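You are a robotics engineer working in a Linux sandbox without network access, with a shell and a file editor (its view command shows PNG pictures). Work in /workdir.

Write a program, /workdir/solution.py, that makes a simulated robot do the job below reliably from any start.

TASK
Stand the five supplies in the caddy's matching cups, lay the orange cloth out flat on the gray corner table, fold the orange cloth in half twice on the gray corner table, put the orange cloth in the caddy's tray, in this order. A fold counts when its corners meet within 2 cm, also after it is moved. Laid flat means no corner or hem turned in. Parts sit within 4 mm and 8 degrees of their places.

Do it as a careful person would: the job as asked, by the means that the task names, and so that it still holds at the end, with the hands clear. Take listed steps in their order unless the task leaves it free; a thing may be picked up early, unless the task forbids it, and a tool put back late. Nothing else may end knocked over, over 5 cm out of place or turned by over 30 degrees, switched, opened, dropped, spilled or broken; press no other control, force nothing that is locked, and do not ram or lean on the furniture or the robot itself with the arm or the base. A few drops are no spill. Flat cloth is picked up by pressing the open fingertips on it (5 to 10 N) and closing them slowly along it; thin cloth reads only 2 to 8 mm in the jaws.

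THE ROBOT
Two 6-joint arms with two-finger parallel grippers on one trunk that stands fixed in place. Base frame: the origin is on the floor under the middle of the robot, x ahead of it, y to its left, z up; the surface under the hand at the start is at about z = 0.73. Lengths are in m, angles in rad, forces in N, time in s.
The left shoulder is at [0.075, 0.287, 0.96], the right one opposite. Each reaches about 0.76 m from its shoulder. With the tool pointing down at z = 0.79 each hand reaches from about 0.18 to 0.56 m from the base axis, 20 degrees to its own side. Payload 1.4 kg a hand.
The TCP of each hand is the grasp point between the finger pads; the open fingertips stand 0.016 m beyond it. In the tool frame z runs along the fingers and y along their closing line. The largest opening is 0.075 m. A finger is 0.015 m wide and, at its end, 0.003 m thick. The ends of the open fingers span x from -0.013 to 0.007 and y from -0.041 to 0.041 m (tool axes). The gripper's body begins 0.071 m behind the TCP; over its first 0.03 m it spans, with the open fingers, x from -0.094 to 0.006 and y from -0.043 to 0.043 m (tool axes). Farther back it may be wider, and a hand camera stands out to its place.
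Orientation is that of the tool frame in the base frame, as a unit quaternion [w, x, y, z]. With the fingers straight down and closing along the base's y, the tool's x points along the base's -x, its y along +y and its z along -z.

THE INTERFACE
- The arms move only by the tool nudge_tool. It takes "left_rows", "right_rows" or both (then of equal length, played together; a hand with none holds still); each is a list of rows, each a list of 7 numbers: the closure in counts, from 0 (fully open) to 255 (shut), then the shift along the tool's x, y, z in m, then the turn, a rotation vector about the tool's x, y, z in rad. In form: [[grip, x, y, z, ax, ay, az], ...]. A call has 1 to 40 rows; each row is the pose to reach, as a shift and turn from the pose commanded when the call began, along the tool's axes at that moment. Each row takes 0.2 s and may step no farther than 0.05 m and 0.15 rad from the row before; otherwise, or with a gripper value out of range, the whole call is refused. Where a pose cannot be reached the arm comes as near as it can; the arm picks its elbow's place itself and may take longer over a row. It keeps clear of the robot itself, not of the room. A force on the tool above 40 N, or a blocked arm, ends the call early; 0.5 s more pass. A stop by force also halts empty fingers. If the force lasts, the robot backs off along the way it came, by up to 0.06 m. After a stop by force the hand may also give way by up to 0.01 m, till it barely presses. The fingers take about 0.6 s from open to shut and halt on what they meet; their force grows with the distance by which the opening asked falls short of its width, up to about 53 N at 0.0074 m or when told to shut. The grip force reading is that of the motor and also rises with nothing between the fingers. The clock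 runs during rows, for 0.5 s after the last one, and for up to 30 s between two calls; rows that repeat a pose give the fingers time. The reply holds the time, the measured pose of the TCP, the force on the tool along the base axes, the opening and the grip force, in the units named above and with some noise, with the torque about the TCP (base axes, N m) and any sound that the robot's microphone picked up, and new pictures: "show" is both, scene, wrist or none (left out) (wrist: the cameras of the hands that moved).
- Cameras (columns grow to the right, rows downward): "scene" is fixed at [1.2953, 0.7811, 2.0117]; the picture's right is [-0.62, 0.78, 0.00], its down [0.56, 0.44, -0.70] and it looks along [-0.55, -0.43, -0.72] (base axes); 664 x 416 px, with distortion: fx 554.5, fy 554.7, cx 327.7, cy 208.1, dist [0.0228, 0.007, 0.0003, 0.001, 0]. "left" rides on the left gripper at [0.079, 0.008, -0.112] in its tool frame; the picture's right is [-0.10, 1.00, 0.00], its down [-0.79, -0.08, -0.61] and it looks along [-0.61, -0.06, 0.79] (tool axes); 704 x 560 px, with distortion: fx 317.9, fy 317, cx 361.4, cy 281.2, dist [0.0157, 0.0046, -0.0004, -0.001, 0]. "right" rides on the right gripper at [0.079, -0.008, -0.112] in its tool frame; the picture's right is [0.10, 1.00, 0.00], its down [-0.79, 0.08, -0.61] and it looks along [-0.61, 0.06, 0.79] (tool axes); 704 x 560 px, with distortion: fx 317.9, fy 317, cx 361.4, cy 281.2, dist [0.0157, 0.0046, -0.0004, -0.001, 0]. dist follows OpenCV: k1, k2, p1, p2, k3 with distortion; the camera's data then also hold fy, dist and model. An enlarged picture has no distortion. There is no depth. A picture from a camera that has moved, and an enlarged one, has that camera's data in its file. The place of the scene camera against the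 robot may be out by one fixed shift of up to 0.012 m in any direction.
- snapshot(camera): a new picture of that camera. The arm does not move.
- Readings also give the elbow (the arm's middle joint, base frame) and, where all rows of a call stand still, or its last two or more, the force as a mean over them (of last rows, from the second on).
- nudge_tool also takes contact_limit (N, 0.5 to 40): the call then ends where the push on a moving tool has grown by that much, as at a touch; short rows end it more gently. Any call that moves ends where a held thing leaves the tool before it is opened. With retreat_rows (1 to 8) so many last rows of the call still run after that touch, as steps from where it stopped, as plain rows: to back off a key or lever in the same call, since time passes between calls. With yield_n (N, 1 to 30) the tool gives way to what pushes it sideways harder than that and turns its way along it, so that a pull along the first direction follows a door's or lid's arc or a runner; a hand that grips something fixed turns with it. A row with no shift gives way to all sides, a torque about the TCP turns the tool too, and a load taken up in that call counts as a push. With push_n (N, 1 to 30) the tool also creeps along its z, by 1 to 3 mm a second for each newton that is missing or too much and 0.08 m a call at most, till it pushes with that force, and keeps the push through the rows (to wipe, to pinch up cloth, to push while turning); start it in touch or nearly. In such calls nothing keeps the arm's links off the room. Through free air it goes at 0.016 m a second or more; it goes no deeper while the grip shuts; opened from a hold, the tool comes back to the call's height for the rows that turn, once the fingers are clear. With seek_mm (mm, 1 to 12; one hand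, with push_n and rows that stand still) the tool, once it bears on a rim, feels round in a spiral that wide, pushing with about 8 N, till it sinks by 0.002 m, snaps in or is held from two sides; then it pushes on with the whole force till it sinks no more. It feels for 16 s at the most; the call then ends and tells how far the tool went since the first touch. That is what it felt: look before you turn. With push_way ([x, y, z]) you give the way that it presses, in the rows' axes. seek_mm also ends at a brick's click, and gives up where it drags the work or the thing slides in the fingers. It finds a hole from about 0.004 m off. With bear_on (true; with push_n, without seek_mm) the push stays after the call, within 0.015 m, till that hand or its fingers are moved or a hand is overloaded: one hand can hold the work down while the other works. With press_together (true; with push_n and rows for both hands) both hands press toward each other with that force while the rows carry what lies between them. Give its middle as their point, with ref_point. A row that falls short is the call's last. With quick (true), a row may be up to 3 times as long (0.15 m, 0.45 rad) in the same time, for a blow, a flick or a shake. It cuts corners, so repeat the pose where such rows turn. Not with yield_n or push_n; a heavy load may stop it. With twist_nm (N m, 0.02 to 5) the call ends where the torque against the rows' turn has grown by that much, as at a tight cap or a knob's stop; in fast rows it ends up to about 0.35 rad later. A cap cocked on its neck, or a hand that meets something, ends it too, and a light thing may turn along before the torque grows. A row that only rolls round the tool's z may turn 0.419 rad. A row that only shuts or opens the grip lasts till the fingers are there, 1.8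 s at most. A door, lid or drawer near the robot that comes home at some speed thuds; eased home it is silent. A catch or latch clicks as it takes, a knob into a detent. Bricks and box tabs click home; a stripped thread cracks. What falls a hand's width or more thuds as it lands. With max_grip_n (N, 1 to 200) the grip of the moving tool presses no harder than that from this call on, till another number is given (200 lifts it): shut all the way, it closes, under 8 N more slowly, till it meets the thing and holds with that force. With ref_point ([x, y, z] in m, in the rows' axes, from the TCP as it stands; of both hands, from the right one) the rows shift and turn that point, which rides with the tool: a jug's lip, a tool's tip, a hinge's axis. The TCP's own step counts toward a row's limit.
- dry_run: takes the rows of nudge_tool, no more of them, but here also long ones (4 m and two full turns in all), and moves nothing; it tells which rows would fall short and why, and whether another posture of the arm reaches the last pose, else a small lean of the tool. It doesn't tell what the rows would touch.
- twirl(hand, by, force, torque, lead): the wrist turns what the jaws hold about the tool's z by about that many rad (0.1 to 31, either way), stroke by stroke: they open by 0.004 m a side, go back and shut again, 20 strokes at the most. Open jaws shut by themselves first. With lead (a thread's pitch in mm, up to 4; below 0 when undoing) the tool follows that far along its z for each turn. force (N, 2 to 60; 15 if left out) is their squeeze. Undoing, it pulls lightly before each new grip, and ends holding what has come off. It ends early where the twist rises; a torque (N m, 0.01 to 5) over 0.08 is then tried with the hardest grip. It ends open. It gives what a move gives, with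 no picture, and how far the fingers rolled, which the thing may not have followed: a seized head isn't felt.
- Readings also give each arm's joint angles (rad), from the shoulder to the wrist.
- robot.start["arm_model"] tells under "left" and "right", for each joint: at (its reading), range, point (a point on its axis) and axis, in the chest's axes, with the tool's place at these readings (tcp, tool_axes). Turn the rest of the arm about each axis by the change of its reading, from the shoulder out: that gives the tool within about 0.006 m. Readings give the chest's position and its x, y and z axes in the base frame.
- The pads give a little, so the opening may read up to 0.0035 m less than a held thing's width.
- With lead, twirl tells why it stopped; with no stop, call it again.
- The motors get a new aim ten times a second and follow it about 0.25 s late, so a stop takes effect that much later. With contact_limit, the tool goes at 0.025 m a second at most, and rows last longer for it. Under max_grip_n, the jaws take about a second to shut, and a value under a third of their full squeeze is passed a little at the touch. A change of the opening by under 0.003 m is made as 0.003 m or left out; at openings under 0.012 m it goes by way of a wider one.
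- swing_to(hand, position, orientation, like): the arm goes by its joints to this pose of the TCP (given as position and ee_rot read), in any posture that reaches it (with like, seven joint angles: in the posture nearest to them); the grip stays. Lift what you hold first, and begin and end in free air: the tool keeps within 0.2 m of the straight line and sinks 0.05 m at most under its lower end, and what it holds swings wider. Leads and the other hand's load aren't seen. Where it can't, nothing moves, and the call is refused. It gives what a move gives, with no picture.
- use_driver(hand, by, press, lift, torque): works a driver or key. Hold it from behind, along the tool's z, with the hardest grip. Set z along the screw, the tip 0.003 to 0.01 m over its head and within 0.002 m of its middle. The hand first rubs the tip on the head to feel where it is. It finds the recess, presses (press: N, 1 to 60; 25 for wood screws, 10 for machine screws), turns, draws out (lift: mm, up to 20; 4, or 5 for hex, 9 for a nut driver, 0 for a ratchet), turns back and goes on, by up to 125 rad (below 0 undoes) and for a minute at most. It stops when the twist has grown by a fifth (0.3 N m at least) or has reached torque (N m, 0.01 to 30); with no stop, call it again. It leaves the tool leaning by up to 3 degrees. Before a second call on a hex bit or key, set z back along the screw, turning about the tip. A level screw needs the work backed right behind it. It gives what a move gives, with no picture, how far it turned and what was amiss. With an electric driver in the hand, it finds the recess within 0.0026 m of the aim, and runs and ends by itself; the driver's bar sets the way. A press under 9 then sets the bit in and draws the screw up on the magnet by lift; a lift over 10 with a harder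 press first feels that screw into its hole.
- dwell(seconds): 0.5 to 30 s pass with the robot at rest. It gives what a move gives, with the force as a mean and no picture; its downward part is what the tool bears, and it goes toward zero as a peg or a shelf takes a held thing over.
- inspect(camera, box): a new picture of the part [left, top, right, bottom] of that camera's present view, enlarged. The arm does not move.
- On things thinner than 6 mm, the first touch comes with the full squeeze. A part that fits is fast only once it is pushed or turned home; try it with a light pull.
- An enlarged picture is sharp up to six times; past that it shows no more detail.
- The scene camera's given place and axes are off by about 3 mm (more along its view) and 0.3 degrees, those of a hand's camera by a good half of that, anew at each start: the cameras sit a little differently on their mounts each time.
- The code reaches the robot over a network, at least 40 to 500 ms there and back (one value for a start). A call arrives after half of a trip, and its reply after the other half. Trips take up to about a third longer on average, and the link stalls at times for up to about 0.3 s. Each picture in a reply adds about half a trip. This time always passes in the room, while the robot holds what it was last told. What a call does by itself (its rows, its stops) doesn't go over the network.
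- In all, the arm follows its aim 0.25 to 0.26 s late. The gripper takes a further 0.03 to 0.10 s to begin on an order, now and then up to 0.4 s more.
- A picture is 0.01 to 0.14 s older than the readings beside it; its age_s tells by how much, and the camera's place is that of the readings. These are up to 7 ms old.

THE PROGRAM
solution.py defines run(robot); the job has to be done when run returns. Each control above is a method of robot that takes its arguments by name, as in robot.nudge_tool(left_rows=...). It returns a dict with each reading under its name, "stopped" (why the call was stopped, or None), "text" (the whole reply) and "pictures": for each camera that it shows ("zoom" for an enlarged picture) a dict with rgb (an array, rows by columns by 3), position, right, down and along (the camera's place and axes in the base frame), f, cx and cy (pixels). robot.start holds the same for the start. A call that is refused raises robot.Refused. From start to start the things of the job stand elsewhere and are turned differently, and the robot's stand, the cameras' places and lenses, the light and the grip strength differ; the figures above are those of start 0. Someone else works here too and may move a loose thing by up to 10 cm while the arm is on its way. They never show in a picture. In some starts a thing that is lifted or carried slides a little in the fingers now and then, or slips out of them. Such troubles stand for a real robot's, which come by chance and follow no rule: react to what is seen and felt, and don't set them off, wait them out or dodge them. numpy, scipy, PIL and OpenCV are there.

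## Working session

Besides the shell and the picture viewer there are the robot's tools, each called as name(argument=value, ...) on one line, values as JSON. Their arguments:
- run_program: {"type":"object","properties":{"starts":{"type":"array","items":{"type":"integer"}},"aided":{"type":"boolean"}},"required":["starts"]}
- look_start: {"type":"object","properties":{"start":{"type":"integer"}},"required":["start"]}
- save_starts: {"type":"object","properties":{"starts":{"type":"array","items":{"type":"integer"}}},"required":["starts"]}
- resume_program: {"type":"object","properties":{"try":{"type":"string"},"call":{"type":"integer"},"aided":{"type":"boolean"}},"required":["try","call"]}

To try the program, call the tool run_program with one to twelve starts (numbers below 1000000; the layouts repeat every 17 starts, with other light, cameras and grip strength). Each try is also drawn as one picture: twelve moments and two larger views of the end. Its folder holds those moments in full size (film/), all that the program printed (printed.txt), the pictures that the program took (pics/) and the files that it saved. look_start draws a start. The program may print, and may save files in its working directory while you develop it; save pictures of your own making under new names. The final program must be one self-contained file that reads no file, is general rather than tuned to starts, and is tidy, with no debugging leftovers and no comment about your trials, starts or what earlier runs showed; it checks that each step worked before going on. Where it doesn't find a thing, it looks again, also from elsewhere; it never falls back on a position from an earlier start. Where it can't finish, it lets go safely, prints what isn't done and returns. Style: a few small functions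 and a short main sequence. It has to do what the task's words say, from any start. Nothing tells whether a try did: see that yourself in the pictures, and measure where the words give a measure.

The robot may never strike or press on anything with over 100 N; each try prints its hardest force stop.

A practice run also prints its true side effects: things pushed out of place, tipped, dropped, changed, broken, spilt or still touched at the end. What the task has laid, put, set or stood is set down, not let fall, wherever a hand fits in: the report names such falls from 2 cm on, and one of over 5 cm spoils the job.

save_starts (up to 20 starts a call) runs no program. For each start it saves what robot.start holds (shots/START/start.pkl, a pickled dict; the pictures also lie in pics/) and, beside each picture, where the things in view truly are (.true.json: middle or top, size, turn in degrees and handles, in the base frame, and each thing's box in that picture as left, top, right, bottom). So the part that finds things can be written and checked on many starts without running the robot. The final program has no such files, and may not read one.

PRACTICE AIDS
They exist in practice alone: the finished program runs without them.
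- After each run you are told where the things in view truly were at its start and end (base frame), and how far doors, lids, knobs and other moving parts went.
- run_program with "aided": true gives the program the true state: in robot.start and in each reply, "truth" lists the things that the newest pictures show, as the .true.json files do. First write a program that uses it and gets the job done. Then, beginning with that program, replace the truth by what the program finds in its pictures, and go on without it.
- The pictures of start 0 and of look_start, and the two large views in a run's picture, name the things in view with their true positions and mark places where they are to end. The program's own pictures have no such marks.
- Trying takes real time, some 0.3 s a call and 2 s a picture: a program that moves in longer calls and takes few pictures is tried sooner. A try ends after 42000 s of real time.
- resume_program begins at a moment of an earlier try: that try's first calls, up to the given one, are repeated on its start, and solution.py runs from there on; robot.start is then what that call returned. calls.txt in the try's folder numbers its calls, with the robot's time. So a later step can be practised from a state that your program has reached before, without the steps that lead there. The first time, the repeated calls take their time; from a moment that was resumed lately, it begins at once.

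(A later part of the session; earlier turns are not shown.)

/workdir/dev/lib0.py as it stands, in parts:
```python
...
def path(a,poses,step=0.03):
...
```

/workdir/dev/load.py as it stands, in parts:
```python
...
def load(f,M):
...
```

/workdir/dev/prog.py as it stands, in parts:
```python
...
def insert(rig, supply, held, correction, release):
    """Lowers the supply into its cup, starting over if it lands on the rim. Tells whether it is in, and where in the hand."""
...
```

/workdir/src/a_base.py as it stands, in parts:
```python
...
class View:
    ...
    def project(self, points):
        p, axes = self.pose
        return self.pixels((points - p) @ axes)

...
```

```bash
cd /workdir; cat src/b_find.py src/c_plan.py
```

```text
# ---------------------------------------------------------------- finding the supplies

BEVEL = .001


class Supply:
    """A round body with a cap. Its place is six numbers: its middle, then its axis toward the cap."""

    def __init__(self, name, colour, length, radius, seam, cap_radius, grip):
        self.name, self.colour, self.radius, self.half = name, colour, radius, length / 2
        self.seam, self.grip = seam - self.half, grip - self.half
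        self.sections = ([(-self.half, self.half, radius)] if cap_radius == radius else
                         [(-self.half, self.seam, radius), (self.seam, self.half, cap_radius)])
        self.place, self.done = None, False

    def resting(self, point, heading=None, z=TABLE + .003):
        """Its place when it stands at the point, or lies there with its cap toward `heading`."""
        return np.r_[level(point, z + self.half), UP] if heading is None else np.r_[level(point, z + self.radius), way(heading)]

    def in_cup(self, caddy):
        return self.resting(caddy[0] + caddy[1] @ [CUPS[self.colour][0], CUP_ROW, 0], z=TABLE + FLOOR)

    def surface(self, place):
        """Points that cover its sides."""
        out = np.array([way(angle) for angle in np.arange(16) * np.pi / 8])
        points = [h * UP + radius * out for low, high, radius in self.sections for h in np.linspace(low, high, 2 + int((high - low) / .006))]
        return place[:3] + np.concatenate(points) @ body_axes(place).T

    def outline(self, places, eye):
        """For each place, the silhouette of each section as a loop of points."""
        middle, axis = places[:, None, :3], unit(places[:, None, 3:])
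        along = ((eye - middle) * axis).sum(2, keepdims=True)
        near = eye - middle - along * axis
        arc, side, loops = np.linspace(-.9, .9, 9)[:, None], np.linspace(.07, .93, 7)[:, None], []
        for low, high, radius in self.sections:
            edge = np.arccos(np.minimum(radius / norm(near), 1))[..., None]
            end = lambda faces_eye: np.where(faces_eye, np.pi - (np.pi - edge) * arc, edge * arc)
            angle = np.concatenate([end(along < low), edge + 0 * side, end(along > high)[:, ::-1], 0 * side - edge], 1)
            low, high = (at + sign * BEVEL * np.minimum(1, abs(along - at) / norm(near)[..., None]) for at, sign in ((low, 1), (high, -1)))
            height = low + (high - low) * np.r_[0 * arc, side, 0 * arc + 1, side[::-1]]
            loops.append(middle + height * axis + radius * (np.cos(angle) * unit(near) + np.sin(angle) * np.cross(axis, unit(near))))
        return np.stack(loops, 1)

    def match(self, view, places, blur):
        """How well the view's colours and edges bear out each place: up to 1, and 0 where nothing can be seen."""
        layers = view.layers(self.colour, blur)
        loops = view.project(self.outline(places, view.eye))
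        along = np.roll(loops, -1, 2) - np.roll(loops, 1, 2)
        out = unit(along)[..., ::-1] * [-1, 1] * blur
        core = (loops + loops.mean(2, keepdims=True)) / 2
        inner, outer, core, free = (cv2.remap(image, np.float32(at).reshape(len(places), -1, 2), None, cv2.INTER_LINEAR) for image, at in
                                    ((layers, loops - out), (layers, loops + out), (layers, core), (view.free, loops)))
        step = norm(inner[..., :3] - outer[..., :3])
        value = .45 * step / (step + 25) + .5 * (inner[..., 3] - outer[..., 3]) + .3 * core[..., 3] - .25
        weight = norm(along).reshape(len(places), -1)
        return 2 * (value * weight * free).sum(1) / weight.sum(1)

    def fit(self, views, place, cov, blurs):
        """The place near the given one that fits the views best, and its match in each."""
        prior = np.linalg.inv(cov)

        def score(places, step):
            off = places - place
            return sum(self.match(view, places, blurs[step]) for view in views) - .004 * (off @ prior * off).sum(1)

        found = cross_entropy(score, place, cov, [.0002] * 3 + [.003] * 3, len(blurs), 400)
        root, loops = np.linalg.cholesky(prior).T, lambda view, x: view.project(self.outline(x[None], view.eye))[0]
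        for reach in 4, 3, 2:
            edges = [trace(view, at.reshape(-1, 2), unit(np.roll(at, -1, 1) - np.roll(at, 1, 1)).reshape(-1, 2), reach)
                     for view in views for at in [loops(view, found)]]

            def misses(x):
                off = [((loops(view, x).reshape(-1, 2) - at) * normals).sum(1)[ok] for view, (at, normals, ok) in zip(views, edges)]
                return np.r_[np.concatenate([np.sign(d) * np.sqrt(np.log1p((4 * d / reach) ** 2)) for d in off]), root @ (x - place)]

            found = least_squares(misses, found, x_scale=np.sqrt(np.diag(cov)), max_nfev=8).x
        found[3:] = unit(found[3:])
        return found, np.array([self.match(view, found[None], 1.5)[0] for view in views])

    def seam_depth(self, view, place):
        """How dark a line shows where the cap's seam would be."""
        near = unit(np.cross(place[3:], np.cross(view.eye - place[:3], place[3:])))
        ring = self.radius * turn(np.linspace(-.7, .7, 9)[:, None] * place[3:]) @ near
        pixels = view.project(place[:3] + ring + (self.seam + np.arange(-.006, .006, .0005))[:, None, None] * place[3:])
        bright = (sample(np.float32(view.rgb.max(2)), pixels) * sample(view.free, pixels)).mean(1)
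        return (np.minimum(bright[:-10], bright[10:]) - bright[5:-5]).max()

    def find(self, views, caddy):
        """Searches the views for it, standing or lying, and notes its place if it is there."""
        cell = .005
        grid = plane(TABLE + .018, cell)
        votes, count = 0, .7
        for view in views:
            pixels = view.project(grid)
            votes, count = votes + sample(view.colour(self.colour), pixels), count + sample(view.free, pixels)
        votes = np.float32(votes / count * (norm((grid - self.in_cup(caddy)[:3])[..., :2]) > self.radius + .015))
        peaks = cv2.GaussianBlur(votes, (0, 0), .7 * self.radius / cell) - cv2.GaussianBlur(votes, (0, 0), 3 * self.radius / cell)
        results = []
        for _ in range(6 if self.colour == 'white' else 2):
            peak = grid.reshape(-1, 3)[peaks.argmax()]
            peaks[norm(grid - peak) < .04] = 0
            around = peak + plane(0, .006, (-.024, -.024), (.025, .025)).reshape(-1, 3)
            for headings in [None], np.arange(0, np.pi, .26):
                places = np.array([self.resting(point, heading) for point in around for heading in headings])
                scores = sum(self.match(view, places, 3) for view in views)
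                results.append((scores.max(), places[scores.argmax()]))
        cov = np.diag([.005, .005, .004, .1, .1, .1]) ** 2
        fits = [self.fit(views, place, cov, (3, 3, 2, 2, 1.5, 1.5)) for _, place in sorted(results, key=lambda r: -r[0])[:2]]
        place, scores = max(fits, key=lambda fit: fit[1].sum())
        if (scores > .5).sum() >= 2:
            self.place = self.checked(views, place)[0]

    def checked(self, views, place):
        """Its place near the given one, with the cap's end told anew if it lies, and its match."""
        lean = .012 if place[5] > .995 else .05
        cov = np.diag([.006, .006, .003, lean, lean, lean]) ** 2
        axes = [UP] if place[5] > .995 else [place[3:]] if place[5] > .6 else [place[3:], -place[3:]]
        fits = [self.fit(views, np.r_[place[:3], axis], cov, (4, 3, 3, 2, 2, 1.5)) for axis in axes]
        return max(fits, key=lambda fit: fit[1].sum() if len(self.sections) > 1 else sum(self.seam_depth(v, fit[0]) for v in views))


def body_axes(place):
    return frame_of(place[3:], way(heading_of(place[3:]) + np.pi / 2))


def new_supplies():
    return [Supply('oil bottle', 'blue', .070, .0105, .0515, .0065, .044),
            Supply('grease jar', 'yellow', .045, .021, .030, .021, .040),
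            Supply('needle tube', 'red', .075, .008, .056, .008, .062),
            Supply('alcohol bottle', 'white', .095, .018, .077, .0113, .067),
            Supply('glue stick', 'purple', .085, .0125, .0665, .0125, .072)]


def soft_heap(views):
    """Points that fill what every view shows as teal cloth."""
    grid = np.concatenate([plane(z, .012).reshape(-1, 3) for z in np.arange(TABLE + .01, TABLE + .13, .015)])
    teal = sum(sample(cv2.morphologyEx(v.colour('teal'), cv2.MORPH_CLOSE, np.ones((15, 15))), v.project(grid)) for v in views)
    seen = sum(sample(v.free, v.project(grid)) for v in views)
    return grid[(seen > 1) & (teal > .8 * seen)]


def survey(rig, first=None):
    """Looks at one part of the table after another till every supply that is not in its cup has been seen."""
    arm, views = rig.right, []
    arm.opening = 0
    spots = [first] * (first is not None) + [(.44, -.5), (.29, -.53), rig.caddy[0], (.56, -.28), (.42, .08), (.3, -.7)]
    for spot in spots:
        point = level(spot, TABLE + .03)
        for swing in -.9, .9:
            heading = heading_of(point - arm.shoulder)
            if visit(rig, arm, (look_at(point, heading + swing * less, tilt, distance)
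                                for less in (1, .6) for distance in (.4, .34) for tilt in (.2, .05, .35, .5, -.15))):
                views.append(rig.look(arm))
        for supply in rig.supplies:
            if not supply.done and len(views) > 1:
                supply.find(views[-6:], rig.caddy)
        if all(s.done or s.place is not None for s in rig.supplies):
            break
    if not len(rig.soft):
        rig.soft = soft_heap(views)


# ---------------------------------------------------------------- planning the grips

def in_hand(pose, place):
    return np.r_[(place[:3] - pose[0]) @ pose[1], place[3:] @ pose[1]]


def in_room(pose, held):
    return np.r_[pose[0] + pose[1] @ held[:3], pose[1] @ held[3:]]


def holding(place, held, spin):
    """The hand's pose when a supply that sits at `held` in the tool frame is at `place`, spun so far about its axis."""
    axes = body_axes(place) @ turn(spin * UP) @ frame_of(held[3:], [0, 1, 0]).T
    return place[:3] - axes @ held[:3], axes


def holdings(place, held):
    """The ways to hold it there: all round if it stands, else from above."""
    if place[5] > .9:
        return [holding(place, held, spin) for spin in np.arange(24) * np.pi / 12]
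    return [min((holding(place, held, spin) for spin in (0, np.pi)), key=lambda pose: pose[1][2, 2])]


class Planner:
    """Chooses how the right hand takes one supply and where it sets it down, clear of everything else."""

    def __init__(self, rig, supply):
        self.rig, self.supply, self.opening = rig, supply, 2 * supply.radius + .016
        (origin, axes), (x, y) = rig.caddy, PLATE
        corners = np.array([(-x, -y), (x, -y), (x, TRAY_END), (-x, TRAY_END), (-x, -y), (-x, CUP_ROW), (x, CUP_ROW)])
        walls = np.concatenate([np.linspace(corners[k], corners[k + 1], 30) for k in (0, 1, 2, 3, 5)])
        others = [s.surface(s.in_cup(rig.caddy) if s.done else s.place) for s in rig.supplies
                  if s is not supply and (s.done or s.place is not None)]
        groups = [(origin + np.c_[walls, np.full(len(walls), RIM - .004)] @ axes.T, 0), (rig.soft, .02)] + [(o, 0) for o in others]
        self.points = np.concatenate([points for points, _ in groups])
        self.give = np.concatenate([np.full(len(points), give) for points, give in groups])
        parts = hand_parts(self.opening)
        self.faces = [np.unique(ConvexHull(part).equations.round(5), axis=0) for part in parts]
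        self.corners = np.concatenate(parts[2:])
        spots = origin + np.array([(0, -.035, 0), (-.04, -.045, 0), (.04, -.045, 0), (0, 0, 0), (0, -.07, 0)]) @ axes.T
        self.spots = [spot for spot in spots if all(norm((o - spot)[:, :2]).min() > .06 for o in others)]

    def room(self, pose):
        """The least gap between the open hand and the table or anything on it."""
        p, axes = pose
        near = norm(self.points - p) < .25
        local = np.c_[(self.points[near] - p) @ axes, np.ones(near.sum())].T
        gaps = [((faces @ local).max(0) + self.give[near]).min(initial=1) for faces in self.faces]
        return min(*gaps, p[2] + (self.corners @ axes[2]).min() - TABLE - .008)

    def cost(self, pose):
        p, axes = pose
        reach = [norm((point - self.rig.right.shoulder)[:2]) for point in (p, p - .2 * axes[:, 2])]
        if reach[1] > max(.44, reach[0] + .02):  # the wrist would swing out over unseen ground
            return np.inf
        roll = 1 - axes[:2, 0] @ unit((self.rig.right.shoulder - p)[:2])
        return (max(0, .012 - self.room(pose)) / .004) ** 2 + 6 * (1 + axes[2, 2]) + .3 * roll + 3 * apart((p, self.rig.right.pose[1]), pose)

    def cheapest(self, options, limit):
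        """Of options that are tuples of poses, the cheapest one under the limit that the arm can reach."""
        arm = self.rig.right
        for cost, poses in sorted(((sum(map(self.cost, poses)), poses) for poses in options), key=lambda o: o[0]):
            if cost >= limit:
                break
            if all(arm.solve(raised(pose, up), margin=.12) is not None for pose in poses for up in (.035, 0)):
                if all(self.rig.allows({arm: arm.route(pose, TRANSIT)}) for pose in poses):
                    return cost, poses[0]
        return np.inf, None

    def grips(self, place, angle, along):
        """Poses that grip the supply `along` its axis from its middle, with the fingers at this angle to it."""
        axis = np.array([-np.sin(angle), 0, -np.cos(angle)])
        return [raised(pose, .005 * (place[5] <= .9)) for pose in holdings(place, np.r_[-along * axis, axis])]

    def releases(self, goal, held):
        supply, floor = self.supply, TABLE + FLOOR
        if goal == 'cup':
            return [(pose,) for pose in holdings(supply.in_cup(self.rig.caddy), held)]
        if goal == 'stand':
            return [(pose,) for spot in self.spots for pose in holdings(supply.resting(spot, z=floor), held)]
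        places = [supply.resting(spot, heading, floor) for spot in self.spots for heading in np.arange(12) * np.pi / 6]
        return [(*holdings(place, held), *self.grips(place, -.8, supply.grip)) for place in places]

    def plan(self):
        """Cost, grip and goal: straight to the cup, else stood in the tray, else laid there the right way round."""
        supply, best = self.supply, (np.inf, None, None)
        if supply.place[5] > .9:
            upright = [(angle, supply.grip) for angle in (0, .15, .3, .45, -.2, .6, .75)]
            stages = ('cup', upright, 0), ('stand', upright, 10)
        else:
            across = [(side * np.pi / 2 + tilt, along) for tilt in (0, .25, -.25, .5) for side in (1, -1) for along in (0, .015, -.015)]
            stages = ('stand', [(angle, supply.grip) for angle in (-.8, -.72, -.88)], 0), ('lay', across, 8)
        for goal, choices, detour in stages:
            for angle, along in choices:
                limit = min(best[0], 60) - detour
                taking, grip = self.cheapest(zip(self.grips(supply.place, angle, along)), limit)
                if grip:
                    leaving, release = self.cheapest(self.releases(goal, in_hand(grip, supply.place)), limit - taking)
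                    if release:
                        best = taking + leaving + detour, grip, goal
        return best
```

```bash
cd /workdir; cat src/d_supplies.py src/e_see.py src/f_cloth.py
```

```text
# ---------------------------------------------------------------- standing the supplies in their cups

def following(pose, old, new):
    """The pose moved along with a supply that goes from the old place to the new one."""
    swing = turn(np.cross(old[3:], new[3:]))
    return new[:3] + swing @ (pose[0] - old[:3]), swing @ pose[1]


def holds(arm, supply):
    return abs(arm.width - 2 * supply.radius + .001) < .005


def take(rig, supply, grip, opening):
    """Checks the supply's place from close by and grips it. Returns where it sits in the hand, or None."""
    arm, old = rig.right, supply.place
    arm.opening, heading = opening, heading_of(-grip[1][:, 0])
    radial, tilt = heading_of(grip[0] - arm.shoulder), np.clip(np.arcsin(-grip[1][2, 0]), 0, .2)
    visit(rig, arm, (look_at(level(old, max(old[2], TABLE + .03)), h, tilt + more, .24, .3)
                     for h in (heading, radial) for more in (0, .15, .3, .45)))
    place, (match,) = supply.checked([rig.look(arm)], old)
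    supply.place = place if match > (.6 if supply.colour == 'white' else .7) else None
    if supply.place is None or place[3:] @ old[3:] < .95:
        return None
    grip = following(grip, old, place)
    rig.move({arm: [arm.leaned((level(grip[0], TABLE + .13), grip[1])), raised(grip, .04)]})
    rig.settle({arm: raised(grip, .04)}, .004, 2)
    rig.move({arm: [grip]}, step=.012)
    rig.settle({arm: grip}, .003, 3)
    held = in_hand(arm.pose, place) * [1, 0, 1, 1, 0, 1]
    rig.set_fingers([arm], 0, max_grip_n=45)
    supply.place = None
    return held if holds(arm, supply) else None


def watch(rig, point):
    """Sets the left hand where its camera sees the point aslant from the left."""
    rig.left.opening, heading = 0, heading_of(rig.caddy[1][:, 1])
    visit(rig, rig.left, (look_at(point, heading + swing, tilt, distance, .33)
                          for distance in (.42, .47, .37) for swing in (-.95, -1.2, -.7, -1.5) for tilt in (.55, .7, .4)))


def regard(rig, supply, held, sunk=False):
    """Looks at the supply in the hand with both cameras. Returns where it now sits and the correction of the hand's pose."""
    side, own = rig.look(rig.left), rig.look(rig.right)
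    rig.cov[:3, :3] += np.diag([.002, .002, .01]) ** 2  # a touch shifts the caddy
    sight_caddy(rig, [side, own], [supply.surface(in_room(own.pose, held))])
    rim = supply.in_cup(rig.caddy)[:3] + (RIM - FLOOR - supply.half) * UP
    cup = rim + (supply.radius + .006) * np.array([way(angle) for angle in np.arange(12) * np.pi / 6])
    hiding = [np.r_[cup, cup - RIM * UP]] * sunk
    nearer = [points for s in rig.supplies if s.done for points in [s.surface(s.in_cup(rig.caddy))]
              if norm(points.mean(0) - side.eye) < norm(rim - side.eye)]
    views, fits = [own.without(hiding, hand=False), side.without(hiding + nearer + rig.right.shapes())], []
    for wide in .6, 2.5:
        spread = np.kron(np.eye(2), own.pose[1]) * [.003 * wide, .0015, .005 * wide, .06 * wide, .015, .06 * wide]
        place, matches = supply.fit(views, in_room(own.pose, held), spread @ spread.T, (6, 4, 4, 3, 2, 2))
        fits.append((matches.sum() - .05 * wide, in_hand(own.pose, place)))
    return max(fits, key=lambda fit: fit[0])[1], own.correction


class Landing:
    """The last centimetres of the held supply's way to its seat."""

    def __init__(self, rig, supply, held, correction, seat):
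        self.rig, self.arm, self.supply, self.held, self.correction, self.seat = rig, rig.right, supply, held, correction, seat

    @property
    def foot(self):
        place = in_room(twisted(self.arm.pose, self.correction), self.held)
        return place[:3] - self.supply.half * place[3:]

    @property
    def off(self):
        """From where the foot belongs to where it is."""
        return self.foot - self.seat[:3] + self.supply.half * self.seat[3:]

    def steer(self, shift):
        aim = self.arm.steering(self.foot, shift)
        self.rig.play({self.arm: [self.arm.row(between(self.arm.reading, aim, share)) for share in (.5, 1)]})

    def aim(self, height):
        """Sinks to just over this height above the seat, closing in on the middle meanwhile."""
        for _ in range(8):
            gap = self.off[2] - height
            if norm(self.off[:2]) < .0011 and gap < .0055:
                return
            self.steer(level(-self.off, -np.clip(.6 * (gap - .003), 0, .008) if gap > .001 else .006))

    def lower(self):
        """Goes down in short strokes till it is there or something bears it, then takes the push off."""
        for stroke in range(5):
            before = self.off[2]
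            self.steer(-min(before + .002, .012) * UP)
            if self.off[2] < .001 or stroke and before - self.off[2] < .002:
                break
        self.rig.press([self.arm], None)


def insert(rig, supply, held, correction, release):
    """Lowers the supply into its cup, starting over if it lands on the rim. Tells whether it is in, and where in the hand."""
    arm, depth = rig.right, RIM - FLOOR
    for _ in range(5):
        seat = supply.in_cup(rig.caddy)
        if (release[1] @ held[3:])[2] < .93:
            break
        upright = twisted(following(release, in_room(release, held), seat), -correction)
        rig.move({arm: [raised(upright, depth + .024), raised(upright, depth + .016)]}, step=.02)
        held, correction = regard(rig, supply, held)
        landing = Landing(rig, supply, held, correction, supply.in_cup(rig.caddy))
        if norm(landing.off[:2]) < .015 and holds(arm, supply):
            landing.aim(depth)
            landing.lower()
            held, correction = regard(rig, supply, held, sunk=True)
            off = Landing(rig, supply, held, correction, supply.in_cup(rig.caddy)).off
            if off[2] < .013 and norm(off[:2]) < .007:
                return True, held
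            rig.move({arm: [raised(arm.pose, depth + .02 - off[2])]}, step=.015)
        if not holds(arm, supply):
            break
    return False, held


def put(rig, supply, held, goal):
    """Carries the supply to its cup or the tray and sets it down; the tray also takes what will not go in its cup."""
    arm, goals = rig.right, ['cup', 'cup', 'stand', 'stand', 'lay']
    for goal in goals[goals.index(goal):]:
        planner = Planner(rig, supply)
        release = holds(arm, supply) and planner.cheapest(planner.releases(goal, held), 99)[1]
        if not release:
            continue
        rig.move({arm: arm.route(arm.leaned(raised(release, .06)), TRANSIT)})
        seat, correction, caddy = in_room(release, held), np.zeros(6), rig.caddy
        if goal == 'lay':
            sight_caddy(rig, [rig.look(arm)], [supply.surface(in_room(arm.pose, held))])
        elif holds(arm, supply):
            watch(rig, seat[:3] + .01 * UP)
            held, correction = regard(rig, supply, held)
        if goal != 'lay' and (apart(caddy, rig.caddy) > .015 or (release[1] @ held[3:])[2] < .97) or not holds(arm, supply):
            park(rig, rig.left)
        elif goal == 'cup':
            supply.done, held = insert(rig, supply, held, correction, release)
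            if supply.done:
                return
            park(rig, rig.left)
        else:
            seat = np.r_[seat[:3] + rig.caddy[0] - caddy[0], seat[3:]]
            release = twisted(following(release, in_room(release, held), seat), -correction)
            rig.move({arm: [raised(release, .03), raised(release, .018)]}, step=.02)
            rig.settle({arm: raised(release, .012)}, .004, 2)
            Landing(rig, supply, held, correction, seat).lower()
            supply.place = seat if holds(arm, supply) else None
            return


def let_go(rig, opening):
    """Opens the right hand gently, draws it straight up and takes the left one out of its way."""
    arm = rig.right
    arm.opening = min(arm.width, opening)
    rig.set_fingers([arm], opening, 3)
    rig.move({arm: [arm.leaned(raised(arm.pose, .05))]}, step=.015)
    if rig.left.pose[0][1] < .35:
        park(rig, rig.left)


def check_cups(rig):
    """Looks at the row of cups from two sides and notes which supplies truly stand in them."""
    arm, (origin, axes) = rig.right, rig.caddy
    arm.opening, point, views = 0, origin + axes @ [0, CUP_ROW, .03], []
    for swings in (.4, .2, 0), (-.4, -.6, -.2):
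        if visit(rig, arm, (look_at(point, heading_of(axes[:, 1]) + swing, tilt, .32, .25) for swing in swings for tilt in (.4, .6, .2))):
            views.append(rig.look(arm))
    if views:
        sight_caddy(rig, views)
        for supply in rig.supplies:
            seat = supply.in_cup(rig.caddy)
            place, matches = supply.checked(views, seat)
            supply.done = matches.max() > .4 and norm(place[:3] - seat[:3]) < .008


def stand_supplies(rig):
    """Brings every supply to its cup, the standing and easy ones first."""
    last_seen = None
    for _ in range(22):
        if all(s.done for s in rig.supplies):
            check_cups(rig)
        if any(not s.done and s.place is None for s in rig.supplies):
            survey(rig, last_seen)
        plans = []
        for supply in sorted((s for s in rig.supplies if not s.done and s.place is not None), key=lambda s: s.place[5] < .9):
            planner = Planner(rig, supply)
            plans.append((*planner.plan(), supply, planner.opening))
            if plans[-1][0] < 5:
                break
        cost, grip, goal, supply, opening = min(plans, key=lambda plan: plan[0], default=[None] * 5)
        if not grip:
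            break
        last_seen = supply.place[:3]
        held = take(rig, supply, grip, opening)
        if held is not None:
            put(rig, supply, held, goal)
        let_go(rig, opening)
    missing = [s.name for s in rig.supplies if not s.done]
    if missing:
        raise Failed('not in their cups: ' + ', '.join(missing))


# ---------------------------------------------------------------- seeing the cloth

CLOTH_CELL = .002


def orange_at(view, points):
    """Whether the view shows cloth at the points; it looks paler the more aslant it is seen."""
    return sample(view.colour('orange'), view.project(points)) > .1 + .45 * unit(view.eye - points)[..., 2]


class Outline:
    """The cloth as the views show it from above. Its corners go round from the near right one to the near left one."""

    def __init__(self, views, z=TABLE + .002):
        grid = plane(z, CLOTH_CELL, (.1, -.45), (.9, .8))
        seen = sum(sample(view.free, view.project(grid)) for view in views)
        orange = sum(orange_at(view, grid) * 1. for view in views) > .49 * np.maximum(seen, 1)
        _, labels, stats, _ = cv2.connectedComponentsWithStats(cv2.erode(np.uint8(orange), np.ones((5, 5))))
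        mask = orange & (cv2.dilate(np.uint8(labels == 1 + np.argmax(np.r_[stats[1:, 4], 0])), np.ones((9, 9))) > 0)
        self.points, self.area = grid[mask], mask.sum() * CLOTH_CELL ** 2
        self.whole = self.area > .003 and (seen[cv2.dilate(np.uint8(mask), np.ones((5, 5))) > 0] > 0).all()
        if self.area > .003:
            angle = np.radians((cv2.minAreaRect(np.float32(self.points[:, :2]))[2] + 45) % 90 - 45)
            self.corners = np.array([self.points[np.argmax(self.points @ way(angle + k * np.pi / 4))] for k in (-3, -1, 1, 3)])
            self.sides = norm(np.roll(self.corners, -1, 0) - self.corners)


def see_cloth(rig, point):
    """Looks down at the cloth with the left hand, from more places if need be, till all its outline has been seen."""
    arm, views = rig.left, []
    arm.opening = 0
    for swing, shift in (-.9, 0), (.3, 0), (-.6, -.15), (0, .1), (-1.2, 0), (0, -.3):
        aim = level(point, TABLE) + [0, shift, 0]
        heading = heading_of(aim - arm.shoulder)
        if visit(rig, arm, (look_at(aim, heading + swing * less, tilt, distance, .42)
                            for distance in (.45, .4) for less in (1, .6) for tilt in (.1, .3, -.1, .5, .7))):
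            views.append(rig.look(arm))
            cloth = Outline(views)
            if cloth.whole:
                return cloth
            if cloth.area > .003:
                point = cloth.points.mean(0) - [0, shift, 0]
    raise Failed('the cloth was not found')


# ---------------------------------------------------------------- handling the cloth

NEAREST = .25  # the work keeps this far ahead of the base, so that it stays on the table


def fingertip(pose):
    return pose[0] + pose[1] @ [np.clip(-.05 * pose[1][2, 0] - .004, -.013, .005), 0, FINGERTIP]


def tip_at(point, axes, height=0.):
    """The pose that has the fingertips so far above this point of the table."""
    return level(point, TABLE + height) - fingertip((0, axes)), axes


def touching(arm, point, height=0.):
    """A pose with shut fingers over the point, leaning outward as far as the reach asks for."""
    heading = heading_of(point - arm.shoulder)
    poses = [tip_at(point, hand_axes(heading, tilt), height) for tilt in np.arange(.45 if arm.side == 'right' else 0, .85, .1)]
    return next((pose for pose in poses if arm.solve(raised(pose, .02), margin=.12) is not None), poses[-1])


def slide(rig, cloth, corner, distance):
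    """Presses on the near right corner and on the one next to it, and draws the cloth outward by the edge between them."""
    ends, arms = cloth.corners[[0, corner]], (rig.right, rig.left)
    along = unit(ends[1] - ends[0])
    out = np.cross(UP, along) * np.sign(np.cross(UP, along) @ (ends[0] - cloth.points.mean(0)))
    spots = ends - .02 * out + np.outer([.025, -.025], along)
    for arm in arms:
        arm.opening = 0
    way_in = {arm: [touching(arm, spot, height) for height in (.1, .02)] for arm, spot in zip(arms, spots)}
    if not rig.allows(way_in):
        return False
    rig.move(way_in, step=.04)
    rig.settle({arm: touching(arm, spot, .006) for arm, spot in zip(arms, spots)}, .004, 2)
    rig.play({arm: [arm.row(arm.reading)] * 5 for arm in arms}, push_n=5)
    rig.move({arm: [tip_at(fingertip(arm.pose) + distance * out, arm.pose[1], fingertip(arm.pose)[2] - TABLE)] for arm in arms},
             step=.012, push_n=5)
    rig.move({arm: [raised(arm.pose, .02), arm.leaned(raised(arm.pose, .08))] for arm in arms}, step=.02)
    return True
```

```bash
cd /workdir; cat dev/dbg.py dev/sup.py dev/exp9.py dev/load.py; echo; cat runs/016_start51/dry.txt | cut -c1-600 | tail -8;  cat runs/016_start67/dry.txt | cut -c1-600 | tail -4
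```

```text
# ---- dev helpers
import os,pickle,time
np.set_printoptions(suppress=True,precision=3,linewidth=200)
START=int(os.getcwd().split('start')[-1]) if 'start' in os.getcwd() else 0
DBG=dict(n=0)
def tr(r,name): return next((t for t in r.get('truth',[]) if t['name']==name),None)
def zoom(rig,c,rad,name):
    robot=rig.robot
    if 's' not in DBG: DBG['s']=robot.start['pictures']['scene'] if 'scene' in robot.start.get('pictures',{}) else robot.snapshot(camera='scene')['pictures']['scene']
    p=DBG['s']; d=np.array(c)-p['position']; z=d@p['along']; u=np.array([p['f']*(d@p['right'])/z+p['cx'],p['f']*(d@p['down'])/z+p['cy']]); w=rad*p['f']/z
    H,W=p['rgb'].shape[:2]; u=np.clip(u,[w*1.3,w*.82],[W-1-w*1.3,H-1-w*.82])
    r=robot.inspect(camera='scene',box=[int(b) for b in(u[0]-w*1.3,u[1]-w*.82,u[0]+w*1.3,u[1]+w*.82)])
    DBG['n']+=1; cv2.imwrite('z%02d_%s.jpg'%(DBG['n'],name),r['pictures']['zoom']['rgb'][...,::-1]); return r
def keep(view,name):
    DBG['n']+=1; cv2.imwrite('z%02d_%s.jpg'%(DBG['n'],name),view.rgb[...,::-1])
def gaps(r):
    t=tr(r,'orange cloth')
    if not t: return None
    C=np.array(t['own_corners']); return [int(1e3*norm(C[i]-C[j])) for i,j in((0,1),(2,3),(1,2),(0,3),(0,2),(1,3))]
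_call=Rig.call
def _logged(self,control,**k):
    r=_call(self,control,**k); DBG['c']=DBG.get('c',0)+1; DBG['r']=r
    opts={a:(len(b) if a.endswith('rows') else np.round(b,2).tolist() if isinstance(b,list) else b) for a,b in k.items()}
    extra={a:b for a,b in r.items() if not a.startswith(('left','right','chest','stopped in')) and a not in('t','text','truth','pictures','stopped')}
    with open('trace.txt','a') as f:
        print(DBG['c'],r['t'],opts,*[f"| {a.side[0]} {a.pose[0]} q{a.q.round(2)} w{a.width} F{r[a.side+'_wrist_force']}" for a in self.arms if a.side+'_rows' in k],[l for l in r['text'].split('\n') if not l.startswith(('left_','right_','chest','t:','truth')) and 'png' not in l and 'joints allow' not in l and l] or '',file=f)
    #with open('texts.txt','a') as f: print(DBG['c'],[l for l in r['text'].split('\n') if not l.startswith(('left_','right_','chest','t:','truth'))],'\n',file=f)
    if r['t']>DBG.get('cap',400): raise TimeUp()
    return r
class TimeUp(Exception): pass
Rig.call=_logged
def dump(view,tag,**k):
    d={a:b for a,b in view.__dict__.items() if a not in('maps','free','whole','rgb','arm')}
    with open('views.pkl','ab') as f: pickle.dump(dict(tag=tag,t=DBG['r']['t'],view=d|dict(arm=view.arm.__dict__),jpg=cv2.imencode('.jpg',view.rgb,[cv2.IMWRITE_JPEG_QUALITY,95])[1],whole=cv2.imencode('.png',view.whole)[1],truth=DBG['r'].get('truth'),**k),f)
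NAMES=dict(white='alcohol bottle',purple='glue stick',yellow='grease jar',red='needle tube',blue='oil bottle')
mm=lambda v:np.round(np.array(v)*1e3).astype(int).tolist()
m1=lambda v:np.round(np.array(v)*1e3,1).tolist()
def log(*a):
    with open('log.txt','a') as f: print('%.0f'%DBG['r']['t'],*[str(x).replace(', ',',') for x in a],file=f)
def wrap(name,show,owner=None):
    f=getattr(owner,name) if owner else globals()[name]
    def g(*a,**k):
        r=f(*a,**k); log(name,show(r,*a,**k)); return r
    setattr(owner,name,g) if owner else globals().__setitem__(name,g)
_look=Rig.look
def _l(self,arm):
    v=_look(self,arm); DBG['v']=v; DBG.setdefault('T',{}).update({t['name']:t for t in DBG['r'].get('truth') or []})
    dump(v,'look',state=self.state.copy(),cov=self.cov.copy(),done=[s.done for s in self.supplies],arms=[dict(a.__dict__) for a in self.arms]); return v
Rig.look=_l
_allows=Rig.allows
def _a(self,paths):
    rows={arm.side+'_rows':[arm.row(r) for r in arm.readings_for(poses)] for arm,poses in paths.items()}
    try: t=self.robot.dry_run(**rows)['text']
    except self.robot.Refused as e: t='fall short refused '+str(e)
    if 'fall short' in t:
        with open('dry.txt','a') as f: print(DBG['r']['t'],[(a.side,len(p),p[-1][0]) for a,p in paths.items()],t[:130].replace('\n',' '),file=f)
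    return 'fall short' not in t
Rig.allows=_a

def _reg(r,rig,s,held0,**k):
    held,c=r; place=in_room(twisted(rig.right.pose,c),held); t=DBG['T'].get(s.name); k=DBG['T'].get('green caddy'); o=''
    if t and k:
        C=(level(k['centre'],TABLE),turn(np.radians(k['yaw'])*UP)); o=f"err{mm(place[:3]-s.in_cup(rig.caddy)[:3]-(t['centre']-s.in_cup(C)[:3]))} tilt {np.degrees(np.arccos(place[5])):.0f}/{t['tilt']}"
    return f"{s.colour} held{mm(held[:3])} {np.degrees(np.arctan2(-held[3],-held[5])):.0f} corr{mm(c[:3])} off{mm(place[:3]-s.half*place[3:]-s.in_cup(rig.caddy)[:3]+s.half*UP)} m{DBG['m']} {o}"
_fit=Supply.fit
def _f(self,*a): r=_fit(self,*a); DBG['m']=r[1].round(1).tolist(); return r
Supply.fit=_f
_steer=Landing.steer
def _s(self,shift): _steer(self,shift); DBG.setdefault('st',[]).append(m1(self.off))
Landing.steer=_s
wrap('aim',lambda r,l,h:(len(DBG.get('st',[])),DBG.pop('st',[0])[-2:]),Landing); wrap('lower',lambda r,l:[mm(np.array(x)/1e3) for x in DBG.pop('st')],Landing)
wrap('regard',_reg); wrap('take',lambda r,rig,s,g,o:(s.colour,r is not None and mm(r[:3]),rig.right.width)); wrap('put',lambda r,rig,s,h,g:(s.colour,g,s.done))
wrap('survey',lambda r,rig,*a:[(s.colour,s.place is not None and int(s.place[5]>.9)) for s in rig.supplies if not s.done]); wrap('check_cups',lambda r,rig:[bool(s.done) for s in rig.supplies])
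def begin(robot):
    rig=Rig(robot); rig.set_fingers(rig.arms,0); park(rig,*rig.arms)
    for arm in rig.arms: calibrate(rig,arm); park(rig,arm)
    return rig
def run_supplies(robot):
    rig=begin(robot)
    try: stand_supplies(rig)
    except Failed as e: print(e)
    park(rig,rig.right)
def true_corners(rig):
    t=tr(rig.robot.snapshot(camera='scene'),'orange cloth'); C=np.array(t['own_corners']); return C,t['lies_open'],t['top_z']
def show_cloth(rig,cloth,name):
    C,op,top=true_corners(rig); err=[mm((c-C[norm(C-c).argmin()])[:2]) for c in cloth.corners]
    log(name,'sides',mm(cloth.sides),'area %.3f'%cloth.area,'true',mm(norm(C-np.roll(C,1,0))),op,top,'NR',mm(cloth.corners[0][:2]),'err',err); keep(DBG['v'],name)
def run_slide(robot):
    rig=begin(robot); R,L=rig.right,rig.left
    cloth=see_cloth(rig,[.5,.33]); show_cloth(rig,cloth,'start')
    log(slide(rig,cloth,3,cloth.corners[[0,3],0].min()-NEAREST)); park(rig,R)
    cloth=see_cloth(rig,[.4,.33]); show_cloth(rig,cloth,'near')
    log(slide(rig,cloth,1,.1)); park(rig,R)
    cloth=see_cloth(rig,[.4,.25]); show_cloth(rig,cloth,'right')
def run(robot):
    DBG['cap']=330
    try: (run_slide if START>50 else run_supplies)(robot)
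    except (TimeUp,Failed) as e: print('ended',repr(e))
import pickle,glob,cv2,numpy as np
def load(f,M):
    out=[]
    with open(f,'rb') as h:
        while True:
            try: e=pickle.load(h)
            except EOFError: break
            a=M.Arm.__new__(M.Arm); a.__dict__=e['view']['arm']; v=M.View.__new__(M.View); v.__dict__=e['view']; v.arm=a; e['view']=v; out.append(e)
            if 'jpg' in e: v.rgb=cv2.imdecode(e.pop('jpg'),1); v.whole=cv2.imdecode(e.pop('whole'),0); v.maps={}; v.free=v.without([]).free
            if 'whole' not in v.__dict__: v.whole=np.uint8(v.rgb.max(2)>0); v.hand=[v.pixels(p) for p in M.hand_parts(a.width)[:5]]
    return out
NAMES=dict(white='alcohol bottle',purple='glue stick',yellow='grease jar',red='needle tube',blue='oil bottle')
def truth(es):
    T={}
    for e in es: T.update({t['name']:t for t in e['truth'] or []})
    return T

39.6 [('right', 5, array([ 0.241, -0.21 ,  0.918]))] right hand would fall short: row 4, 5 (row 4: the arm would meet the robot's body; short by 0.009 m and 0.07 rad; no clear posture
39.6 [('right', 6, array([ 0.211, -0.225,  0.883]))] right hand would fall short: row 4, 5, 6 (row 4: the arm would meet the robot's body; short by 0.04 m and 0.279 rad; no clear post
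53.6 [('right', 2, array([0.408, 0.275, 0.765])), ('left', 2, array([0.432, 0.529, 0.766]))] right hand would fall short: row 1 (row 1: the arm is stretched; short by 0.011 m and 0.017 rad; another posture of the arm reache
63.6 [('right', 2, array([0.413, 0.269, 0.765])), ('left', 2, array([0.666, 0.249, 0.766]))] left hand would fall short: row 1, 2 (row 1: the arm would meet the other arm; short by 0.019 m and 0.035 rad; another posture of 
62.5 [('right', 2, array([0.432, 0.251, 0.765])), ('left', 2, array([0.376, 0.5  , 0.766]))] right hand would fall short: row 1 (row 1: the arm is stretched; short by 0.011 m and 0.017 rad; another posture of the arm reache
74.2 [('right', 2, array([0.442, 0.245, 0.765])), ('left', 2, array([0.686, 0.306, 0.766]))] right hand would fall short: row 1, 2 (row 1: the arm is stretched; short by 0.018 m and 0.035 rad; no clear posture reaches the l
```

```bash
cd /workdir; awk '$1>=108 && $1<=125' runs/016_start4/trace.txt | cut -c1-230; echo; awk '$1>=184 && $1<=200' runs/016_start8/trace.txt | cut -c1-230
```

```text
108 236.7 {'right_rows': 2} | r [ 0.562 -0.156  0.828] q[0.04 1.15 0.91 1.08 0.94 1.62] w0.02 F[-1.3, 0.4, 1.0] 
109 237.7 {'right_rows': 2} | r [ 0.561 -0.155  0.828] q[0.04 1.15 0.91 1.09 0.94 1.62] w0.02 F[-1.1, -0.7, 0.5] 
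110 238.7 {'right_rows': 2} | r [ 0.561 -0.155  0.821] q[0.04 1.16 0.92 1.06 0.94 1.62] w0.02 F[0.5, 0.2, 0.4] 
111 239.7 {'right_rows': 2} | r [ 0.559 -0.155  0.805] q[0.04 1.19 0.92 1.05 0.94 1.62] w0.02 F[-4.3, 0.2, 1.1] 
112 241.1 {'right_rows': 4} | r [ 0.562 -0.153  0.808] q[0.04 1.19 0.91 1.04 0.93 1.62] w0.02 F[5.0, -0.8, -1.6] 
113 241.9 {'left_rows': 1, 'show': 'wrist'} | l [ 0.394 -0.014  0.995] q[0.78 0.35 1.39 0.8  1.66 0.11] w0.0 F[-1.8, 2.9, -1.1] 
114 242.8 {'right_rows': 1, 'show': 'wrist'} | r [ 0.561 -0.153  0.807] q[0.04 1.19 0.91 1.04 0.93 1.62] w0.02 F[0.9, -0.8, -0.7] 
115 246.2 {'right_rows': 2} | r [ 0.555 -0.154  0.817] q[0.04 1.18 0.9  1.1  0.93 1.62] w0.02 F[0.1, 0.1, -2.6] 
116 247.4 {'right_rows': 3} | r [ 0.562 -0.117  0.844] q[0.12 1.11 0.9  1.06 0.98 1.71] w0.02 F[4.8, 0.4, -0.6] 
117 248.2 {'left_rows': 1, 'show': 'wrist'} | l [ 0.394 -0.015  0.995] q[0.78 0.35 1.39 0.8  1.66 0.11] w0.0 F[-1.6, 1.0, -1.4] 
118 249.1 {'right_rows': 1, 'show': 'wrist'} | r [ 0.563 -0.117  0.844] q[0.12 1.11 0.9  1.06 0.98 1.71] w0.02 F[3.8, -0.3, -1.0] 
119 254.3 {'left_rows': 12} | l [0.281 0.413 1.012] q[-0.43  0.02  1.68  1.38  1.59 -0.46] w0.0 F[-2.7, -1.4, -3.0] 
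120 260.0 {'right_rows': 24} | r [ 0.407 -0.132  0.843] q[0.42 0.7  1.43 1.02 1.59 0.43] w0.02 F[1.3, 0.6, 1.5] 
121 263.6 {'left_rows': 14} | l [ 0.241 -0.013  0.997] q[1.14 0.01 1.77 0.81 1.83 0.43] w0.0 F[-1.2, 2.4, -1.0] 
122 264.4 {'left_rows': 1, 'show': 'wrist'} | l [ 0.241 -0.013  0.997] q[1.14 0.01 1.77 0.81 1.83 0.43] w0.0 F[-1.7, 0.8, -0.1] 
123 265.3 {'right_rows': 1, 'show': 'wrist'} | r [ 0.406 -0.132  0.843] q[0.42 0.7  1.43 1.02 1.59 0.43] w0.02 F[0.9, 0.7, 0.3] 
124 268.6 {'right_rows': 3} | r [ 0.404 -0.134  0.799] q[0.42 0.76 1.52 0.88 1.6  0.43] w0.02 F[1.5, 1.5, 0.4] 
125 269.4 {'right_rows': 1} | r [ 0.402 -0.134  0.789] q[0.42 0.77 1.53 0.86 1.6  0.43] w0.02 F[1.6, -0.3, 1.3] 
```

```bash
cd /workdir; awk '$2>=104 && $2<=125' runs/016_start4/trace.txt | cut -c1-230; echo; awk '$2>=184 && $2<=200' runs/016_start8/trace.txt | cut -c1-230; cat > dev/w1.py <<'E'
import sys; sys.path.insert(0,'dev'); import prog as M, numpy as np, cv2
from load import *
run=sys.argv[1]; ts=[float(x) for x in sys.argv[2:]]
es=load(f'runs/{run}/views.pkl',M); ims=[]
for t in ts:
    for side in 'left','right':
        e=min((e for e in es if e['view'].arm.side==side),key=lambda e:abs(e['t']-t)); v=e['view']
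        r=[a for a in e['arms'] if a['side']=='right'][0]; c=v.project(r['reading'][0]+[0,0,-.025]).astype(int); w=70 if side=='left' else 140
        c=np.clip(c,w,[704-w,560-w]); im=cv2.resize(v.rgb[c[1]-w:c[1]+w,c[0]-w:c[0]+w],(400,400),interpolation=cv2.INTER_CUBIC)[...,::-1].copy()
        cv2.putText(im,f"{side} {e['t']:.0f}",(5,20),0,.6,(0,0,255),2); ims.append(im)
cv2.imwrite('pics/w1.png',np.vstack([np.hstack(ims[0::2]),np.hstack(ims[1::2])]))
E
python dev/w1.py 016_start4 111 123 138 209
```

```text
35 104.3 {'left_rows': 15} | l [ 0.393 -0.019  0.997] q[0.79 0.36 1.37 0.82 1.66 0.12] w0.0 F[-4.9, 5.4, -2.4] 
36 105.1 {'left_rows': 1, 'show': 'wrist'} | l [ 0.393 -0.021  0.997] q[0.79 0.37 1.36 0.82 1.66 0.12] w0.0 F[-2.0, 2.1, -1.2] 
37 106.0 {'right_rows': 1, 'show': 'wrist'} | r [ 0.559 -0.137  0.836] q[0.25 1.24 0.44 1.48 1.59 1.82] w0.0198 F[0.4, 0.1, 0.8] 
38 109.5 {'right_rows': 2} | r [ 0.562 -0.136  0.814] q[0.25 1.24 0.53 1.38 1.58 1.82] w0.0198 F[3.7, 1.7, -0.9] 
39 110.3 {'left_rows': 1, 'show': 'wrist'} | l [ 0.393 -0.021  0.997] q[0.79 0.37 1.36 0.82 1.66 0.12] w0.0 F[-2.2, 2.8, -0.8] 
40 111.2 {'right_rows': 1, 'show': 'wrist'} | r [ 0.561 -0.135  0.814] q[0.25 1.24 0.54 1.38 1.58 1.82] w0.0198 F[-1.2, -1.1, 0.7] 
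41 114.4 {'right_rows': 2} | r [ 0.559 -0.136  0.804] q[0.25 1.25 0.55 1.37 1.58 1.82] w0.0198 F[1.9, 0.1, 0.6] 
42 115.4 {'right_rows': 2} | r [ 0.558 -0.135  0.8  ] q[0.25 1.26 0.55 1.37 1.58 1.82] w0.0198 F[-2.8, -2.3, -0.3] 
43 116.5 {'right_rows': 2} | r [ 0.56  -0.135  0.8  ] q[0.25 1.26 0.55 1.36 1.57 1.82] w0.0198 F[-2.2, -1.2, -0.2] 
44 117.5 {'right_rows': 2} | r [ 0.561 -0.135  0.788] q[0.25 1.31 0.51 1.36 1.57 1.82] w0.0198 F[-4.0, -1.2, 0.1] 
45 118.5 {'right_rows': 2} | r [ 0.561 -0.134  0.778] q[0.25 1.3  0.55 1.32 1.57 1.82] w0.0198 F[6.4, 1.5, 3.1] 
46 119.5 {'right_rows': 2} | r [ 0.561 -0.134  0.778] q[0.26 1.32 0.53 1.34 1.57 1.82] w0.0198 F[-0.1, 0.5, 2.3] 
47 120.9 {'right_rows': 4} | r [ 0.561 -0.132  0.778] q[0.25 1.33 0.5  1.35 1.57 1.82] w0.0198 F[-3.7, -1.6, 1.2] 
48 121.7 {'left_rows': 1, 'show': 'wrist'} | l [ 0.394 -0.021  0.998] q[0.79 0.37 1.36 0.82 1.66 0.12] w0.0 F[-0.7, 1.3, -1.5] 
49 122.6 {'right_rows': 1, 'show': 'wrist'} | r [ 0.56  -0.132  0.778] q[0.25 1.32 0.52 1.34 1.57 1.82] w0.0198 F[2.3, -0.5, 2.2] 

65 184.8 {'left_rows': 1, 'show': 'wrist'} | l [ 0.344 -0.092  0.997] q[ 0.93  0.46  1.23  0.87  1.5  -0.02] w0.0 F[-1.4, 3.5, -2.3] 
66 186.2 {'right_rows': 1, 'show': 'wrist'} | r [ 0.443 -0.265  0.829] q[-0.01  0.64  1.6   0.91  1.52  0.98] w0.0149 F[0.2, 0.9, 2.0] 
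67 189.2 {'right_rows': 2} | r [ 0.443 -0.268  0.822] q[-0.02  0.66  1.6   0.89  1.53  0.98] w0.0149 F[1.2, 0.0, 2.1] 
68 190.5 {'right_rows': 2} | r [ 0.442 -0.269  0.818] q[-0.02  0.67  1.6   0.89  1.53  0.98] w0.0149 F[-1.4, 0.4, 0.1] 
69 191.8 {'right_rows': 2} | r [ 0.443 -0.269  0.817] q[-0.03  0.67  1.6   0.88  1.52  0.98] w0.0149 F[-0.8, 0.4, -0.1] 
70 193.2 {'right_rows': 2} | r [ 0.445 -0.27   0.813] q[-0.03  0.68  1.6   0.87  1.52  0.97] w0.0149 F[-3.6, 0.3, 4.3] 
71 194.5 {'right_rows': 2} | r [ 0.446 -0.27   0.812] q[-0.03  0.69  1.6   0.87  1.52  0.97] w0.0149 F[-4.4, -0.7, 9.2] 
72 196.2 {'right_rows': 4} | r [ 0.453 -0.265  0.815] q[-0.03  0.69  1.59  0.85  1.49  0.97] w0.0149 F[-1.9, 1.0, 0.5] 
73 197.6 {'left_rows': 1, 'show': 'wrist'} | l [ 0.345 -0.094  0.998] q[ 0.93  0.46  1.22  0.88  1.5  -0.02] w0.0 F[-4.5, 5.3, -3.8] 
74 198.9 {'right_rows': 1, 'show': 'wrist'} | r [ 0.453 -0.265  0.814] q[-0.03  0.69  1.59  0.85  1.49  0.97] w0.0149 F[-1.5, 0.5, 0.8] 
```

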